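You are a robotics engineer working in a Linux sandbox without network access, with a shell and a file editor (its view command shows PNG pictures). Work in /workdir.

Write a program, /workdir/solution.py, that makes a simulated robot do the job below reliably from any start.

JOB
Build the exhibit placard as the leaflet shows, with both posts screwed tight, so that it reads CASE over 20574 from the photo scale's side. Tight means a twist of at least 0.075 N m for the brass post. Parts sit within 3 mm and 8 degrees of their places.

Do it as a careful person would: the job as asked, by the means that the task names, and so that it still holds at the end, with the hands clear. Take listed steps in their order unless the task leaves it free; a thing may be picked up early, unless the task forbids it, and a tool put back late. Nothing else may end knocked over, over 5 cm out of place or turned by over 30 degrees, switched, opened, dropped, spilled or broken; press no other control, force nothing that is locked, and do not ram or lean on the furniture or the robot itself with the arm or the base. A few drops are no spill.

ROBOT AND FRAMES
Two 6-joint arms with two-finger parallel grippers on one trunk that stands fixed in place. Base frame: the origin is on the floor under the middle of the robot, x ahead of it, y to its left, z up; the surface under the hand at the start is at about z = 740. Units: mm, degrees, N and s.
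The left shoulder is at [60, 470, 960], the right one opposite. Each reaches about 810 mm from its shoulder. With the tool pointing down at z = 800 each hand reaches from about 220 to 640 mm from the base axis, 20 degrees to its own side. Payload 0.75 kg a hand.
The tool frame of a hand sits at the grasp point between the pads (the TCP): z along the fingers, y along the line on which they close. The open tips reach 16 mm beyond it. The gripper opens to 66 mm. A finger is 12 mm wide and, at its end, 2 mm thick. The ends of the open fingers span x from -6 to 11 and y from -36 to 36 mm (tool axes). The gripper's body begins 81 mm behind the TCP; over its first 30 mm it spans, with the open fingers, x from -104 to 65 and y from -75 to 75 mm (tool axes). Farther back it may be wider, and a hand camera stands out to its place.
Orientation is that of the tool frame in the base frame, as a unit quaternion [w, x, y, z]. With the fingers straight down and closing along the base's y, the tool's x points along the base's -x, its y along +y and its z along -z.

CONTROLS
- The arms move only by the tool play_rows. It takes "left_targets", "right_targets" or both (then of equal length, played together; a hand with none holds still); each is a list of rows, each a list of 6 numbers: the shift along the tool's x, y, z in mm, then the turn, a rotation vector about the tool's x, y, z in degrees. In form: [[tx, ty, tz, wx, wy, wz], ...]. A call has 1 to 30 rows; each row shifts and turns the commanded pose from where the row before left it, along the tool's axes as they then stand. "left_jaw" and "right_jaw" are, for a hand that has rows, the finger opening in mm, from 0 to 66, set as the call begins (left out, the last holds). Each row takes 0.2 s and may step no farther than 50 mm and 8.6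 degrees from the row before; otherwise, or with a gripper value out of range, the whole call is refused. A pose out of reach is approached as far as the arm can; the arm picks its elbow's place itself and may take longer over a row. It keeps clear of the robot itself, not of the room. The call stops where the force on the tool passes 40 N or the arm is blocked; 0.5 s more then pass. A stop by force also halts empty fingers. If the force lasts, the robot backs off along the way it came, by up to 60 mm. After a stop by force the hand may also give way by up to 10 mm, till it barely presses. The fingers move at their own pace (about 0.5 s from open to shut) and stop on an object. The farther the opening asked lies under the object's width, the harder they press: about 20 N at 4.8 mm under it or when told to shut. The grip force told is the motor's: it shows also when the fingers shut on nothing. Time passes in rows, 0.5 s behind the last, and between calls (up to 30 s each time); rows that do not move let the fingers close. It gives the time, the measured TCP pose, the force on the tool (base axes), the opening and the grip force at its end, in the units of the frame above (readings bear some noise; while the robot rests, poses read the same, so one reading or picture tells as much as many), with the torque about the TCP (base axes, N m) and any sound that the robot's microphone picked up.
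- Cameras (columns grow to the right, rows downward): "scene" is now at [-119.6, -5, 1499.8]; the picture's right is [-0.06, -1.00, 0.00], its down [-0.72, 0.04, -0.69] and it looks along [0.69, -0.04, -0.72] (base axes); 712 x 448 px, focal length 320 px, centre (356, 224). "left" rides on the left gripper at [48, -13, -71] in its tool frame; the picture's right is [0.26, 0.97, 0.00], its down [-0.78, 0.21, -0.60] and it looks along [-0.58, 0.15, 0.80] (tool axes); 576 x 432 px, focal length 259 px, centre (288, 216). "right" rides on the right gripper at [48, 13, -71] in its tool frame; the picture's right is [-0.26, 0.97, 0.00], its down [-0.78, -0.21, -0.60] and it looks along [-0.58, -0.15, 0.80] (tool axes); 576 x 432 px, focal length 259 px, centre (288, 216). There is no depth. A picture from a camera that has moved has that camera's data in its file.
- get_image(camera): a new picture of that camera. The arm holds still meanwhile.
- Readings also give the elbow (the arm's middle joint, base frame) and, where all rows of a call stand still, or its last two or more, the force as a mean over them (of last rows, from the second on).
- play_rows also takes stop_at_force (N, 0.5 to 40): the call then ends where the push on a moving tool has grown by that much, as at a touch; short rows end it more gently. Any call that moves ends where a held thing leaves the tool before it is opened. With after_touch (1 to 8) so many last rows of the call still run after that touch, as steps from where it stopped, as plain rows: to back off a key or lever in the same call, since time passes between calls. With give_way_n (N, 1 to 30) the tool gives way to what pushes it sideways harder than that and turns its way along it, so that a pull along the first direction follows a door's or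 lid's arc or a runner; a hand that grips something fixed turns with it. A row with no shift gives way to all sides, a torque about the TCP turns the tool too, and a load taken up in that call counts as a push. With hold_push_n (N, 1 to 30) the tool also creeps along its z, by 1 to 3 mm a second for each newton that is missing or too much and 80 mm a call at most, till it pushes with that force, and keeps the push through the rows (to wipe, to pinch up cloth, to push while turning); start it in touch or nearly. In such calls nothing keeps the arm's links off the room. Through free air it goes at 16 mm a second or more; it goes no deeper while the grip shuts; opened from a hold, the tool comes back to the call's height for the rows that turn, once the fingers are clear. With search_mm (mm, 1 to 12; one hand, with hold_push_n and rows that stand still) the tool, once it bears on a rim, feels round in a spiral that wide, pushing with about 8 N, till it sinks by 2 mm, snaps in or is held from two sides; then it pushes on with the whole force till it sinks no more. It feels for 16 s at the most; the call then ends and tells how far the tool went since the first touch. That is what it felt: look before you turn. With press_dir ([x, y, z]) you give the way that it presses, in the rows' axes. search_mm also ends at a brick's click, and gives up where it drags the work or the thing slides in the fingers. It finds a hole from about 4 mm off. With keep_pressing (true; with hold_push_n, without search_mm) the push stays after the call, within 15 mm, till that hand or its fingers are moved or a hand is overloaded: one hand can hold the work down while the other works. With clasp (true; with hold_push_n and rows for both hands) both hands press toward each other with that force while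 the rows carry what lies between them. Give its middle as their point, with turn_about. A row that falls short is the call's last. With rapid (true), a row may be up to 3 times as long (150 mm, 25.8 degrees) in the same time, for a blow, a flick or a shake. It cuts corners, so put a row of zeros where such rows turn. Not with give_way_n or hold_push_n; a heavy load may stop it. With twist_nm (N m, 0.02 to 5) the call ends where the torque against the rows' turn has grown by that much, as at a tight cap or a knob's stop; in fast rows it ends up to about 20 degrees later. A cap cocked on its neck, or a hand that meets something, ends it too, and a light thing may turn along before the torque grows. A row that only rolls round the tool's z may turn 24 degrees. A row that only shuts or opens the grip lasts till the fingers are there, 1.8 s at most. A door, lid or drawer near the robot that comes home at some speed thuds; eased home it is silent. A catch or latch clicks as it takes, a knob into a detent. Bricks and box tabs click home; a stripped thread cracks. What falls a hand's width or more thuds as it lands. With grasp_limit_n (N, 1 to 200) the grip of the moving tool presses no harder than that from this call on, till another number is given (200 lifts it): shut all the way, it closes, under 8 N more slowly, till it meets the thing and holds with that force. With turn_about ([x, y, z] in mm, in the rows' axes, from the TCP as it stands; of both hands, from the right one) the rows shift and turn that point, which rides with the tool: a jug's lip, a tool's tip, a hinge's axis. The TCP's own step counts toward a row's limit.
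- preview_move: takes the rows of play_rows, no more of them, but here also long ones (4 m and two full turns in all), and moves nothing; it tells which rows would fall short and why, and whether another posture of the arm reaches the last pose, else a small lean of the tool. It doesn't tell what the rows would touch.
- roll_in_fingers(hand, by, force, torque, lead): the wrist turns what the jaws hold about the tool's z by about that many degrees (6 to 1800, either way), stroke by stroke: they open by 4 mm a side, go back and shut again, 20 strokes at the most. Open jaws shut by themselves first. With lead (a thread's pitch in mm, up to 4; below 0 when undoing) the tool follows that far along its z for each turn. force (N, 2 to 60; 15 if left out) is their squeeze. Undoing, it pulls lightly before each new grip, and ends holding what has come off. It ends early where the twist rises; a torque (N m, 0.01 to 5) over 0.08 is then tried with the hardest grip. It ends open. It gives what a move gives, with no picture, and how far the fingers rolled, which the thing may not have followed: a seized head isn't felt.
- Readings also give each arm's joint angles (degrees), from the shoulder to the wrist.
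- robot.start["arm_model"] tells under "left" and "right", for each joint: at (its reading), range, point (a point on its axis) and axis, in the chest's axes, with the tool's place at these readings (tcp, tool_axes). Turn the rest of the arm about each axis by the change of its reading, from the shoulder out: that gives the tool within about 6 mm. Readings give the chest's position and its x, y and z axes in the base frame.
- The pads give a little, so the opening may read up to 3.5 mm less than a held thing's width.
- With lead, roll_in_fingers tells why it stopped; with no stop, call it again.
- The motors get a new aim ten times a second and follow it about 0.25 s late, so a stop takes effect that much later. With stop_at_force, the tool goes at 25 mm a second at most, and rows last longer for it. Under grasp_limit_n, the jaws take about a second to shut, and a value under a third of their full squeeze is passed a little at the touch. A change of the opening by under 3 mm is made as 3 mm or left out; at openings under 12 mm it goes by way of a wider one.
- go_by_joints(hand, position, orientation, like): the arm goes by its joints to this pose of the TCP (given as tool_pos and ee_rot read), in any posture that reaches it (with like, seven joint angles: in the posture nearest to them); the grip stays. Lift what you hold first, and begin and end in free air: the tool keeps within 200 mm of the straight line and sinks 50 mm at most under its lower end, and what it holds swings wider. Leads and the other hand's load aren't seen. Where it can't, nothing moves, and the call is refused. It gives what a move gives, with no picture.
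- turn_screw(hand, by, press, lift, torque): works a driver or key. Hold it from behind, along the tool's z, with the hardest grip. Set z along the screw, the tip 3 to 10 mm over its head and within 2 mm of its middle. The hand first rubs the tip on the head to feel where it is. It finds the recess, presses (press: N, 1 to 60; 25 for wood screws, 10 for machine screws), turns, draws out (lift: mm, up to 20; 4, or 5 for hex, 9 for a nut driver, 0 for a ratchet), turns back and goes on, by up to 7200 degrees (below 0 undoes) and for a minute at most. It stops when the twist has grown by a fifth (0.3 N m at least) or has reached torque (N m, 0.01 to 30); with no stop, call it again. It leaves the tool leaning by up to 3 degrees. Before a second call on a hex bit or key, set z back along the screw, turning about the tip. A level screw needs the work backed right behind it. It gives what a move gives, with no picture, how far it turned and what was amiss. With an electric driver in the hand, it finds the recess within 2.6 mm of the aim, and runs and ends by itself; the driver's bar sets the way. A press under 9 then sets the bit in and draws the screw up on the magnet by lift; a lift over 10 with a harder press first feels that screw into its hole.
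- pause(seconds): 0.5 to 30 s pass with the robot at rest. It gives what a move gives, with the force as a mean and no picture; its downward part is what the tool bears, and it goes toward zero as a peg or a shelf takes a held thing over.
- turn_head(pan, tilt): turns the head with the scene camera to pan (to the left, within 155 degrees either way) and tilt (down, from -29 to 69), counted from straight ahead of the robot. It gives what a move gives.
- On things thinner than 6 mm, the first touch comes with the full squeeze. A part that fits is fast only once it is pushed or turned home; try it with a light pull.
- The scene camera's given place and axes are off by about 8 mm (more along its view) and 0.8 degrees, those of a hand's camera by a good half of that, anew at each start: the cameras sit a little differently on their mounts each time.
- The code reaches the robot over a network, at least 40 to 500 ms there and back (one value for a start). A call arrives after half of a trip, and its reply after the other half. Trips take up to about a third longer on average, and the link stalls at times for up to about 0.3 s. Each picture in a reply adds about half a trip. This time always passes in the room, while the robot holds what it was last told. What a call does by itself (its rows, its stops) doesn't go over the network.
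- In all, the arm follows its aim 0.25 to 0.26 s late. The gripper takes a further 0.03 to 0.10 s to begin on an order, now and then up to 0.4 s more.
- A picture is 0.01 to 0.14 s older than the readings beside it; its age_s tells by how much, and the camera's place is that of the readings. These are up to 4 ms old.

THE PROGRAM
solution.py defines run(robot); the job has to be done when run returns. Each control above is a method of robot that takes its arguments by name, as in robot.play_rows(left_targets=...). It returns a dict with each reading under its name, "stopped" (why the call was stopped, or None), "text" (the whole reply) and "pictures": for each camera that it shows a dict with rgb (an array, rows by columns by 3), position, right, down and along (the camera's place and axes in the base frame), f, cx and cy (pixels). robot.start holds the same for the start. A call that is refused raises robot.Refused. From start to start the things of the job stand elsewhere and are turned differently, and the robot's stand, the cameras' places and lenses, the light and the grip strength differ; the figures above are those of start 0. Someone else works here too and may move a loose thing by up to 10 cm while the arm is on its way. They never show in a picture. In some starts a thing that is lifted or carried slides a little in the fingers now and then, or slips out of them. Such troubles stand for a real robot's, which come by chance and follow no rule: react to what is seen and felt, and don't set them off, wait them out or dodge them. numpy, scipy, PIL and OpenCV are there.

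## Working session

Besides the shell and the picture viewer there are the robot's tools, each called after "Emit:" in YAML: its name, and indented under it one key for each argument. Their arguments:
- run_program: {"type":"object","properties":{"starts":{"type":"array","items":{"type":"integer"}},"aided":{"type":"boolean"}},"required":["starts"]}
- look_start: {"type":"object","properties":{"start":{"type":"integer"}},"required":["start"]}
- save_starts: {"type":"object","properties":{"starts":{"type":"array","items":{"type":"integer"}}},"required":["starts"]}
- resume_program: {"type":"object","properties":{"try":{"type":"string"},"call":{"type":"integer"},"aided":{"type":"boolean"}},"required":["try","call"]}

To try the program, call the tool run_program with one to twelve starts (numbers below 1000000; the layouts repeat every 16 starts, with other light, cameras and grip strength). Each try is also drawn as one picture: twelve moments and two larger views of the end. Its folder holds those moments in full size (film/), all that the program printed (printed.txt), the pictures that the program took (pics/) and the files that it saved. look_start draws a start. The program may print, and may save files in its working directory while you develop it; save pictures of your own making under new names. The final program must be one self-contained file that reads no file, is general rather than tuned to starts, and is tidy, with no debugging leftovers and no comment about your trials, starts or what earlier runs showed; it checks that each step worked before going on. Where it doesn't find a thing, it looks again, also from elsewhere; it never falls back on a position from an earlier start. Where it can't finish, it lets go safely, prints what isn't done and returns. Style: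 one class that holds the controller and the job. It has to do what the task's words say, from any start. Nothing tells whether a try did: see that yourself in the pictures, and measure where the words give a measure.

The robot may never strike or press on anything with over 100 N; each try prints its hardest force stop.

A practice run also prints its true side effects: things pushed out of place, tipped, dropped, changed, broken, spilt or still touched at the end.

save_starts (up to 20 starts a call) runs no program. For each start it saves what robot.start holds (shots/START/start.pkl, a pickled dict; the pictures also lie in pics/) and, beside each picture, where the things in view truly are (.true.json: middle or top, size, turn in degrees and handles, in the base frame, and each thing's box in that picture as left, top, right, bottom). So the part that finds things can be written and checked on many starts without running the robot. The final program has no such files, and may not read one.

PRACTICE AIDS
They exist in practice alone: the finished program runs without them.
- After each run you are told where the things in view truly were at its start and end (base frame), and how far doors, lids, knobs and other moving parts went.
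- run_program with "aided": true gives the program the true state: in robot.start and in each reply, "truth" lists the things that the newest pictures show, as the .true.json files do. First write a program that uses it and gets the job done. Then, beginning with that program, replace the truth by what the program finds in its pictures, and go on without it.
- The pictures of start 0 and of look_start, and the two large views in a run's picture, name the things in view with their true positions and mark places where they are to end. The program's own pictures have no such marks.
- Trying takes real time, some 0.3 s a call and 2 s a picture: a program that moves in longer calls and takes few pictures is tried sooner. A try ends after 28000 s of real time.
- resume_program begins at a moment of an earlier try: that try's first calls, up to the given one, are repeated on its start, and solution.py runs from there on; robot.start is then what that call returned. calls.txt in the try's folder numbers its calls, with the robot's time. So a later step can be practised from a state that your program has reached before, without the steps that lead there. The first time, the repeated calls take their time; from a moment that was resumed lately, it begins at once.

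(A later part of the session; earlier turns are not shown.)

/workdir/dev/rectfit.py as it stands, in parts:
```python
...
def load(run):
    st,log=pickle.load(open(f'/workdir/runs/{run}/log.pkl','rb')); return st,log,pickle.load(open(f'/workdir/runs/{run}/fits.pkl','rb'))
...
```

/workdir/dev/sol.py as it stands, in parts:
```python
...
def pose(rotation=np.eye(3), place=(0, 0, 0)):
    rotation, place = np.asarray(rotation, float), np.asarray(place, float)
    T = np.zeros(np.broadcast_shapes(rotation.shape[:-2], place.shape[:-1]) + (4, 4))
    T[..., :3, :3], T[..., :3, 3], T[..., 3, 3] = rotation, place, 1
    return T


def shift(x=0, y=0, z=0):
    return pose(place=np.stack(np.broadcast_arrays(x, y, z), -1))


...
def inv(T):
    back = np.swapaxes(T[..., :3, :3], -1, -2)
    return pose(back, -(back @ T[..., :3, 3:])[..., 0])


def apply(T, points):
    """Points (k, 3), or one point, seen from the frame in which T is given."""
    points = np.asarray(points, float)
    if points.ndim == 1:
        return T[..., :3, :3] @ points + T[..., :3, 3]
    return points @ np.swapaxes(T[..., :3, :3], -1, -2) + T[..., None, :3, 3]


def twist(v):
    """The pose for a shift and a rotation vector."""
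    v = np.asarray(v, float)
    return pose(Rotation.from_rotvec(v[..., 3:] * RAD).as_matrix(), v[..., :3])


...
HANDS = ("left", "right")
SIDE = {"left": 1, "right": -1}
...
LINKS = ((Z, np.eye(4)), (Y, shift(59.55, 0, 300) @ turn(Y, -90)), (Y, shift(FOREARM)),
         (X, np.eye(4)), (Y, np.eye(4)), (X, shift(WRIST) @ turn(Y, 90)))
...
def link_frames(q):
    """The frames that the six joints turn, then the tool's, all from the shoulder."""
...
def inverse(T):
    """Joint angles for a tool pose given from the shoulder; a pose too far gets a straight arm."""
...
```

View /workdir/v/a.png

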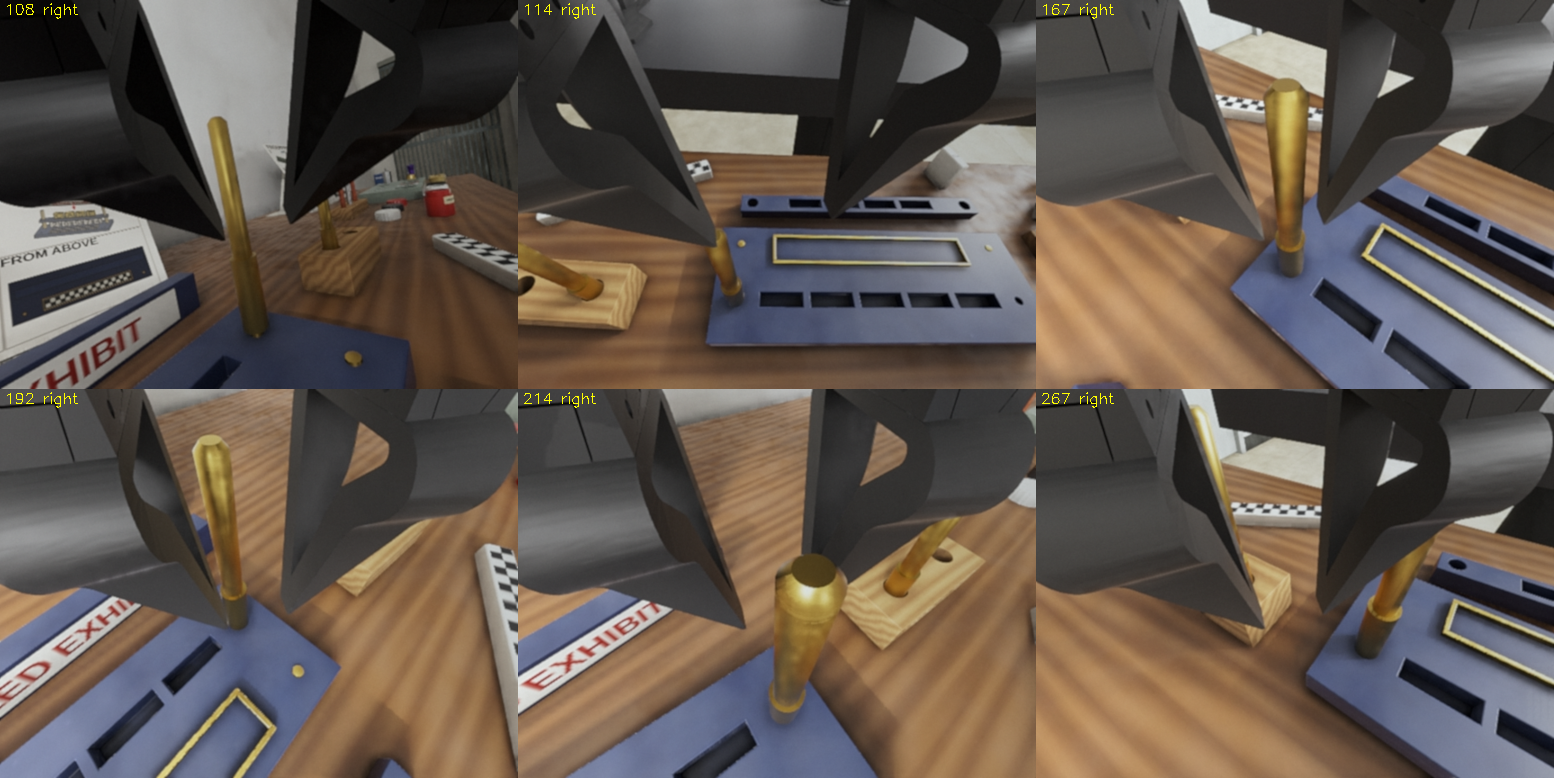

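```bash
cd /workdir && cat dev/rectfit.py | tail -15; cat > dev/sagfit.py <<'E'
import sys,pickle; sys.path.insert(0,'/workdir/dev')
from sol import *
def rd(r,h):
    flip=-SIDE[h]; return np.delete(r[h+'_joint angles'],2)*[flip,1,1,flip,1,flip]
def tool(r,h):
    w,x,y,z=r[h+'_ee_rot']; return pose(Rotation.from_quat([x,y,z,w]).as_matrix(),r[h+'_tool_pos'])
def data(run,upto=10**9):
    st,log=pickle.load(open(f'/workdir/runs/{run}/log.pkl','rb')); C={h:None for h in HANDS}; out=[]; last={h:rd(st,h) for h in HANDS}
    for n,(name,a,r) in enumerate(log[:upto]):
        if 'refused' in r or name=='get_image': continue
        for h in HANDS:
            sh=shift(60,470*SIDE[h],960); mv=False; prevC=C[h]
            if name=='go_by_joints' and a['hand']==h:
                w,x,y,z=a['orientation']; C[h]=pose(Rotation.from_quat([x,y,z,w]).as_matrix(),a['position']); mv=True
            elif name=='play_rows' and h+'_targets' in a and C[h] is not None:
                for row in a[h+'_targets']: C[h]=C[h]@twist(row)
                mv=True
                if 'hold_push_n' in a or 'out of reach' in r['text']: C[h]=None
            elif name=='roll_in_fingers': C[h]=None
            if r.get('stopped'): C[h]=None
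            q=rd(r,h)
            if mv and C[h] is not None: out.append((n+1,SIDE[h],q,inverse(inv(sh)@C[h]),q-last[h],r[h+'_finger_gap'],np.array(r[h+'_force'])))
            last[h]=q
    return out
if __name__=='__main__':
  for run,upto in (('014_start0',35),('014_start7',99),('013_start0',37),('013_start12',37),('012_start13',99),('004_start0',999),('005_start3',999),('005_start6',999),('005_start12',999),('006_start3',999)):
    try: D=data(run,upto)
    except Exception as e: print(run,e); continue
    if len(D)<5: print(run,'few'); continue
    q=np.array([d[2] for d in D]); c=np.array([d[3] for d in D]); dq=np.array([d[4] for d in D]); F=link_frames(q)
    print(run,len(D))
    for j in range(6):
        ax=F[j][:,:3,:3]@LINKS[j][0]; tq=lambda P:np.einsum('ni,ni->n',np.cross(P-F[j][:,:3,3],-Z),ax)/100
        k=abs(dq[:,j])>1.5
        if k.sum()<6: continue
        wrist=F[4][:,:3,3]; cols=[np.sign(dq[:,j]),np.ones(len(q))]
        if j==1: cols+=[tq(F[2][:,:3,3]),tq(wrist),tq(F[6][:,:3,3])]
        if j==2: cols+=[tq(wrist),tq(F[6][:,:3,3])]
        if j in(3,4): cols+=[tq(F[6][:,:3,3])]
        A=np.array(cols).T[k]; y=(q-c)[k,j]; s=np.linalg.lstsq(A,y,rcond=None)[0]; print('  j',j,k.sum(),np.round(s,3),'rms %.2f'%np.std(A@s-y))
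E
python3 dev/sagfit.py
```

```text
        a=int(round((x-xr[0])*k)); cv2.putText(im,str(x),(a-10,12),0,.33,(0,255,0))
        for y in range(int(np.ceil(yr[0]/g))*g,int(yr[1]),g):
            c=int(round((yr[1]-y)*k)); cv2.circle(im,(a,c),1,(0,255,0),-1); cv2.putText(im,str(y),(0,c+4),0,.33,(0,255,0))
    return im
def cmdlog(st,log,hand,a,b):
    sh=shift(*np.array(st['chest position'])+[60,470*SIDE[hand],0]); C=None
    for n,(name,arg,r) in enumerate(log[:b],1):
        if 'refused' in r: continue
        if name=='go_by_joints' and arg['hand']==hand:
            w,x,y,z=arg['orientation']; C=pose(Rotation.from_quat([x,y,z,w]).as_matrix(),arg['position'])
        elif name=='play_rows' and hand+'_targets' in arg and C is not None:
            for row in arg[hand+'_targets']: C=C@twist(row)
        else: continue
        w,x,y,z=r[hand+'_ee_rot']; T=pose(Rotation.from_quat([x,y,z,w]).as_matrix(),r[hand+'_tool_pos'])
        if n>=a: yield n,inverse(inv(sh)@C),inverse(inv(sh)@T),r
014_start0 23
  j 0 14 [-0.28 -0.02] rms 0.16
  j 1 13 [-0.35  0.98  0.21 -0.24  0.09] rms 0.22
  j 2 12 [-0.42 -0.05  0.28 -0.07] rms 0.24
  j 3 12 [-0.18  0.11  0.04] rms 0.46
  j 4 14 [-0.    0.06  0.12] rms 0.31
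  j 5 14 [-0.32 -0.1 ] rms 0.46
014_start7 21
  j 0 13 [-0.22 -0.03] rms 0.14
  j 1 11 [-0.45  2.12  0.5  -0.4  -0.11] rms 0.12
  j 2 13 [-0.52 -0.12  0.14  0.08] rms 0.10
  j 3 14 [-0.31  0.31  0.43] rms 0.90
  j 4 13 [-0.12  0.16  0.19] rms 0.12
  j 5 16 [-0.28 -0.25] rms 0.88
013_start0 25
  j 0 12 [-0.35 -0.05] rms 0.13
  j 1 12 [-0.3   4.68  1.17 -1.41 -0.01] rms 0.11
  j 2 13 [-0.37 -0.29  0.32 -0.05] rms 0.11
  j 3 11 [-0.23  0.01  0.2 ] rms 0.25
  j 4 14 [0.08 0.16 0.68] rms 0.18
  j 5 13 [-0.36 -0.02] rms 0.25
013_start12 24
  j 0 11 [-0.19 -0.06] rms 0.14
  j 1 14 [-0.52 -2.43 -0.64  1.05  0.01] rms 0.29
  j 2 13 [-0.43  0.81 -0.2   0.05] rms 0.24
  j 3 12 [0.46 0.31 1.67] rms 0.80
  j 4 14 [-0.15  0.12  0.91] rms 0.14
  j 5 14 [-0.15 -0.03] rms 0.54
012_start13 99
  j 1 23 [  -0.45 -195.35  -65.03   97.47  -31.48] rms 0.18
  j 2 14 [ -0.29  90.92 -42.42  11.78] rms 0.59
  j 3 58 [ -0.63  -0.56 -16.98] rms 0.06
  j 4 53 [ 0.11 -0.08 -5.94] rms 0.45
  j 5 9 [-0.04 -0.3 ] rms 0.13
004_start0 few
005_start3 few
005_start6 few
005_start12 few
006_start3 45
```

```bash
cd /workdir && cat > dev/sagfit2.py <<'E'
from sagfit import *
D=[]
for run,upto in (('014_start0',35),('014_start7',99),('013_start0',37),('013_start12',37),('012_start13',37),('011_start12',37),('011_start13',37),('010_start0',33),('010_start7',33),('010_start12',33),('014_start12',35)): D+=data(run,upto)
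q=np.array([d[2] for d in D]); c=np.array([d[3] for d in D]); dq=np.array([d[4] for d in D]); F=link_frames(q)
for j in range(6):
    ax=F[j][:,:3,:3]@LINKS[j][0]; tq=lambda P:np.einsum('ni,ni->n',np.cross(P-F[j][:,:3,3],-Z),ax)/100
    k=abs(dq[:,j])>1.5; wrist=F[4][:,:3,3]; com=apply(F[6],[0,0,-120.]); sg=np.sign(dq[:,j])
    if j==1: g=.5*tq(com)+.25*tq(wrist)+.4*tq(F[2][:,:3,3])
    elif j==2: g=.6*tq(com)+.4*tq(wrist)
    else: g=tq(com)
    cols=[sg,np.ones(len(q))]+([g,sg*abs(g)] if 0<j<5 else [])
    A=np.array(cols).T[k]; y=(q-c)[k,j]; w=np.ones(len(y))
    for it in range(10): s=np.linalg.lstsq(A*w[:,None],y*w,rcond=None)[0]; w=1/np.sqrt(1+((A@s-y)/.15)**2)
    print('j',j,k.sum(),np.round(s,3),'mad %.2f'%np.median(abs(A@s-y)),'g range',np.round([g.min(),g.max()],1))
E
cd dev && python3 sagfit2.py; python3 - <<'E'
import sys; sys.path.insert(0,'/workdir/dev')
from sagfit import *
np.set_printoptions(precision=2,suppress=True,linewidth=160,sign=' ',floatmode='fixed')
D=data('014_start0'); pc=None
for n,s,q,c,dq,g,F in D:
    if 41<=n<=100: print(n,'dc',c-pc,'dq',dq,'c-q',c-q,F)
    pc=c
E
```

```text
j 0 102 [-0.29 -0.04] mad 0.07 g range [0. 0.]
j 1 112 [-0.12  0.1   0.25 -0.14] mad 0.09 g range [1.8 4.9]
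j 2 119 [-0.34 -0.04  0.18 -0.04] mad 0.10 g range [1.7 3.4]
j 3 111 [-0.12  0.03  0.65 -0.  ] mad 0.15 g range [-0.4  0.5]
j 4 127 [-0.08  0.09  0.26 -0.07] mad 0.14 g range [-0.5  0.2]
j 5 118 [-0.29 -0.07] mad 0.20 g range [-0.  0.]
41 dc [ 0.23  1.09  2.16 -0.75 -2.82  1.98] dq [ 0.30  1.00  1.40 -0.80 -2.70  2.20] c-q [ 0.31 -0.73  0.11 -0.62 -0.00  0.50] [ 1.20  0.80  1.70]
43 dc [-0.48  0.64  0.43 -0.19 -0.98  0.38] dq [ 0.00  0.40  0.70 -0.20 -1.00  0.60] c-q [-0.17 -0.48 -0.16 -0.61  0.02  0.28] [ 0.50  0.00  0.30]
44 dc [-0.07  0.25 -0.90  0.04  0.00 -0.62] dq [ 0.00  0.60 -0.50  0.00  0.30  0.00] c-q [-0.24 -0.84 -0.57 -0.57 -0.28 -0.34] [-5.10 -5.60  0.40]
45 dc [-0.06 -1.78  0.88 -0.00 -0.22 -0.22] dq [ 0.00 -0.10  0.00 -0.10 -0.20 -0.40] c-q [-0.31 -2.51  0.31 -0.47 -0.30 -0.16] [ 4.10  5.50 -3.50]
46 dc [ 0.00  1.70  0.32 -0.06 -0.60  0.79] dq [ 0.00 -0.20  0.50 -0.30 -0.60  0.00] c-q [-0.31 -0.61  0.13 -0.23 -0.30  0.62] [ 1.50  4.90  7.70]
47 dc [-0.01  0.29 -0.60  0.03 -0.18  0.16] dq [ 0.00  0.00  0.00 -0.10  0.00  0.40] c-q [-0.32 -0.32 -0.47 -0.09 -0.49  0.38] [-3.10 -3.90  6.00]
49 dc [ 0.66 -2.57 -0.78 -0.58  2.18 -0.83] dq [ 0.10 -0.60 -0.50 -0.20  1.50 -0.10] c-q [ 0.24 -2.29 -0.76 -0.47  0.19 -0.34] [ 1.20  2.70 -4.30]
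51 dc [ 0.30  2.49 -0.32 -0.37 -0.53  0.90] dq [ 0.40  0.60 -0.10 -0.10 -0.40  0.30] c-q [ 0.14 -0.40 -0.97 -0.74  0.06  0.26] [-3.50 -4.50  0.00]
52 dc [-0.49  0.42 -0.13 -0.15  0.29  0.13] dq [ 0.00  0.60 -0.20 -0.30  0.20  0.40] c-q [-0.35 -0.59 -0.90 -0.59  0.15 -0.02] [-3.70 -4.20  0.60]
53 dc [-0.11 -1.61  0.00 -0.03  0.01 -0.58] dq [ 0.00  0.00 -0.20 -0.20  0.00 -0.10] c-q [-0.46 -2.20 -0.70 -0.42  0.16 -0.49] [ 2.30  4.30 -3.60]
54 dc [-0.09 -0.14  0.92  0.35 -0.00  0.02] dq [-0.10  0.00  0.00  0.30  0.20  0.00] c-q [-0.45 -2.34  0.22 -0.37 -0.05 -0.47] [ 3.40  4.10 -4.00]
55 dc [ 0.00  1.82  0.33  0.01 -0.82  0.57] dq [-0.10  0.00  0.20  0.00 -0.40 -0.10] c-q [-0.35 -0.53  0.34 -0.35 -0.47  0.20] [ 0.50  1.70  4.20]
56 dc [-0.03  0.29 -0.00  0.01 -0.31  0.03] dq [ 0.00  0.00  0.00  0.00  0.00  0.00] c-q [-0.38 -0.23  0.34 -0.34 -0.78  0.23] [-0.80  1.60  8.30]
58 dc [ 0.45 -2.89 -0.98 -0.00  1.74 -1.00] dq [ 0.00 -0.90 -0.10 -0.10  0.60 -0.40] c-q [ 0.06 -2.22 -0.54 -0.25  0.36 -0.37] [ 4.40  5.30 -4.20]
60 dc [ 0.07  2.23  0.79 -0.02 -0.71  0.91] dq [ 0.00  0.70  0.30  0.10 -0.50  0.20] c-q [ 0.13 -0.69 -0.05 -0.36  0.16  0.33] [ 0.60  1.10  0.60]
61 dc [ 0.07  0.09 -0.86 -0.31 -0.02  0.27] dq [ 0.00  0.10  0.00 -0.10 -0.10  0.10] c-q [ 0.20 -0.69 -0.91 -0.58  0.24  0.50] [-3.20 -5.10 -0.60]
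62 dc [ 0.06  0.44  0.00  0.02 -0.37  0.46] dq [ 0.10  0.20 -0.20 -0.10  0.10  0.60] c-q [ 0.16 -0.45 -0.71 -0.45 -0.23  0.36] [-4.70 -5.90  4.00]
63 dc [-0.00  0.30  0.63 -0.04 -0.31  0.11] dq [ 0.10  0.10  0.00 -0.40  0.00  0.20] c-q [ 0.06 -0.26 -0.07 -0.10 -0.54  0.28] [-3.20 -2.90  8.30]
65 dc [-0.37 -2.87 -0.94  0.12  1.73 -1.09] dq [ 0.00 -0.80  0.00  0.20  1.10 -0.70] c-q [-0.31 -2.33 -1.02 -0.18  0.09 -0.12] [-0.10 -0.20 -4.50]
67 dc [-0.06  2.03  0.00 -0.07 -1.04  0.75] dq [-0.10  0.60 -0.30  0.10 -0.70  0.30] c-q [-0.27 -0.90 -0.72 -0.35 -0.25  0.33] [-4.80 -5.90 -0.30]
68 dc [ 0.44 -0.00  1.01  0.05 -0.18 -0.00] dq [ 0.10  0.00  0.50  0.00 -0.80  0.30] c-q [ 0.07 -0.90 -0.20 -0.30  0.37  0.03] [ 2.00  2.40  1.30]
69 dc [ 0.04 -0.00 -0.85 -0.03  0.44 -0.64] dq [ 0.00  0.00 -0.20  0.00  0.60 -0.10] c-q [ 0.11 -0.90 -0.85 -0.33  0.22 -0.51] [-3.00 -4.00  0.10]
70 dc [-0.00  0.42  0.78  0.01 -0.74  0.04] dq [ 0.00  0.20 -0.10 -0.10 -0.10 -0.10] c-q [ 0.11 -0.68  0.03 -0.22 -0.43 -0.37] [-1.90 -2.10  4.10]
71 dc [ 0.03  0.30 -0.04 -0.07 -0.30  0.53] dq [ 0.00  0.00  0.00 -0.10  0.00  0.00] c-q [ 0.13 -0.38 -0.01 -0.18 -0.73  0.16] [-4.90 -4.80  6.60]
73 dc [-0.48 -3.06 -0.19  0.22  1.54 -1.18] dq [ 0.00 -0.80  0.00  0.20  0.90 -0.50] c-q [-0.34 -2.64 -0.20 -0.17 -0.10 -0.51] [ 0.80  1.40 -4.60]
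75 dc [-0.14  1.89  0.31 -0.06 -1.17  0.80] dq [ 0.00  0.00  0.40  0.00 -1.40  0.30] c-q [-0.48 -0.75 -0.29 -0.23  0.13 -0.01] [ 1.60  1.20 -0.30]
76 dc [-0.11  0.43  0.00  0.01  0.29 -0.01] dq [-0.20  0.40  0.10  0.10  0.30  0.00] c-q [-0.39 -0.73 -0.39 -0.31  0.13 -0.02] [-2.10 -2.10  0.30]
77 dc [ 0.48 -0.00 -0.81  0.03  0.03 -0.00] dq [ 0.00  0.30 -0.80  0.00  0.50  0.00] c-q [ 0.09 -1.03 -0.40 -0.28 -0.34 -0.02] [-5.00 -6.10 -0.50]
78 dc [ 0.08 -1.79  1.28  0.02 -0.51  0.01] dq [ 0.00 -0.40  0.60  0.10 -0.60  0.00] c-q [ 0.17 -2.42  0.29 -0.36 -0.25 -0.02] [ 5.60  6.40 -4.50]
79 dc [ 0.07  2.04  0.16 -0.33 -0.47  0.30] dq [ 0.10  0.00  0.50 -0.30 -0.70  0.10] c-q [ 0.14 -0.37 -0.05 -0.39 -0.02  0.19] [ 0.30  1.10  3.60]
80 dc [ 0.02  0.30 -0.61 -0.12 -0.20  0.04] dq [ 0.20  0.20 -0.20 -0.50  0.10  0.00] c-q [-0.04 -0.28 -0.46 -0.01 -0.32  0.23] [-5.20 -5.70  7.10]
82 dc [-0.40 -2.94 -0.32  0.41  1.64 -1.09] dq [-0.20 -0.70 -0.10  0.60  1.30 -0.80] c-q [-0.24 -2.52 -0.68 -0.20  0.02 -0.06] [-0.30  0.10 -3.90]
84 dc [ 0.46  2.11 -0.16 -0.05 -0.82  1.13] dq [-0.10  0.20  0.00  0.10 -0.90  0.90] c-q [ 0.32 -0.61 -0.83 -0.35  0.10  0.16] [-1.70 -3.70 -0.30]
85 dc [ 0.08  0.43 -0.14  0.04  0.32  0.02] dq [ 0.10  0.50  0.00  0.00  0.10  0.20] c-q [ 0.30 -0.68 -0.98 -0.31  0.32 -0.01] [-3.20 -3.60 -0.20]
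86 dc [ 0.00 -0.00 -0.11 -0.01  0.12 -0.66] dq [ 0.10  0.00 -0.10 -0.10  0.30  0.00] c-q [ 0.20 -0.68 -0.99 -0.22  0.14 -0.68] [-4.90 -5.40  0.10]
87 dc [-0.49 -1.60  0.00 -0.03  0.04 -0.22] dq [ 0.00 -0.20  0.00  0.00 -0.10 -0.70] c-q [-0.29 -2.08 -0.99 -0.25  0.28 -0.20] [ 2.40  3.70 -4.60]
88 dc [-0.06  2.09  0.00  0.00 -0.76  1.01] dq [ 0.00  0.10  0.00  0.00 -1.10  0.60] c-q [-0.36 -0.09 -0.99 -0.24  0.63  0.21] [-1.30 -1.20  1.10]
89 dc [ 0.02  0.30 -0.01 -0.02 -0.23  0.08] dq [ 0.00  0.10  0.00 -0.20  0.20  0.20] c-q [-0.34  0.11 -1.00 -0.07  0.20  0.09] [-5.80 -5.50  7.70]
91 dc [-0.06 -2.99 -0.23  0.16  1.57 -1.19] dq [-0.10 -0.40 -0.30  0.10  1.50 -0.60] c-q [-0.30 -2.48 -0.93 -0.00  0.28 -0.50] [-0.80  0.00 -4.60]
93 dc [-0.00  1.77  0.88  0.09 -0.78  0.62] dq [ 0.00  0.30  0.00  0.40 -0.50  0.00] c-q [-0.30 -1.01 -0.05 -0.31 -0.01  0.11] [-3.30 -3.00 -0.20]
94 dc [ 0.00 -0.00  0.19 -0.28  0.04  0.13] dq [ 0.00  0.10  0.00  0.00  0.10  0.00] c-q [-0.30 -1.11  0.14 -0.60 -0.07  0.24] [-2.70 -2.20  0.30]
95 dc [-0.00 -1.56  0.19 -0.12 -0.18  0.13] dq [-0.10 -0.30  0.40 -0.30 -0.40  0.10] c-q [-0.20 -2.37 -0.07 -0.41  0.15  0.27] [ 4.70  6.00 -4.70]
96 dc [ 0.45  1.67 -0.84 -0.03  0.28 -0.01] dq [ 0.00  0.00  0.00 -0.10  0.10  0.10] c-q [ 0.25 -0.70 -0.91 -0.35  0.33  0.16] [-1.60 -2.10 -0.60]
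97 dc [ 0.03  0.66  0.00 -0.04 -0.47  0.19] dq [ 0.10  0.40 -0.10 -0.10 -0.30  0.40] c-q [ 0.18 -0.44 -0.81 -0.29  0.16 -0.06] [-3.90 -4.90  2.50]
98 dc [ 0.01  0.30  0.66  0.18 -0.30  0.20] dq [ 0.00  0.20 -0.40 -0.10  0.30  0.10] c-q [ 0.20 -0.34  0.25 -0.00 -0.44  0.05] [ 0.20  1.70  7.30]
100 dc [-0.46 -3.00 -0.28  0.39  1.46 -1.26] dq [ 0.10 -1.20  0.40  0.50  0.60 -0.80] c-q [-0.37 -2.14 -0.43 -0.12  0.41 -0.42] [ 5.20  7.00 -3.40]
```

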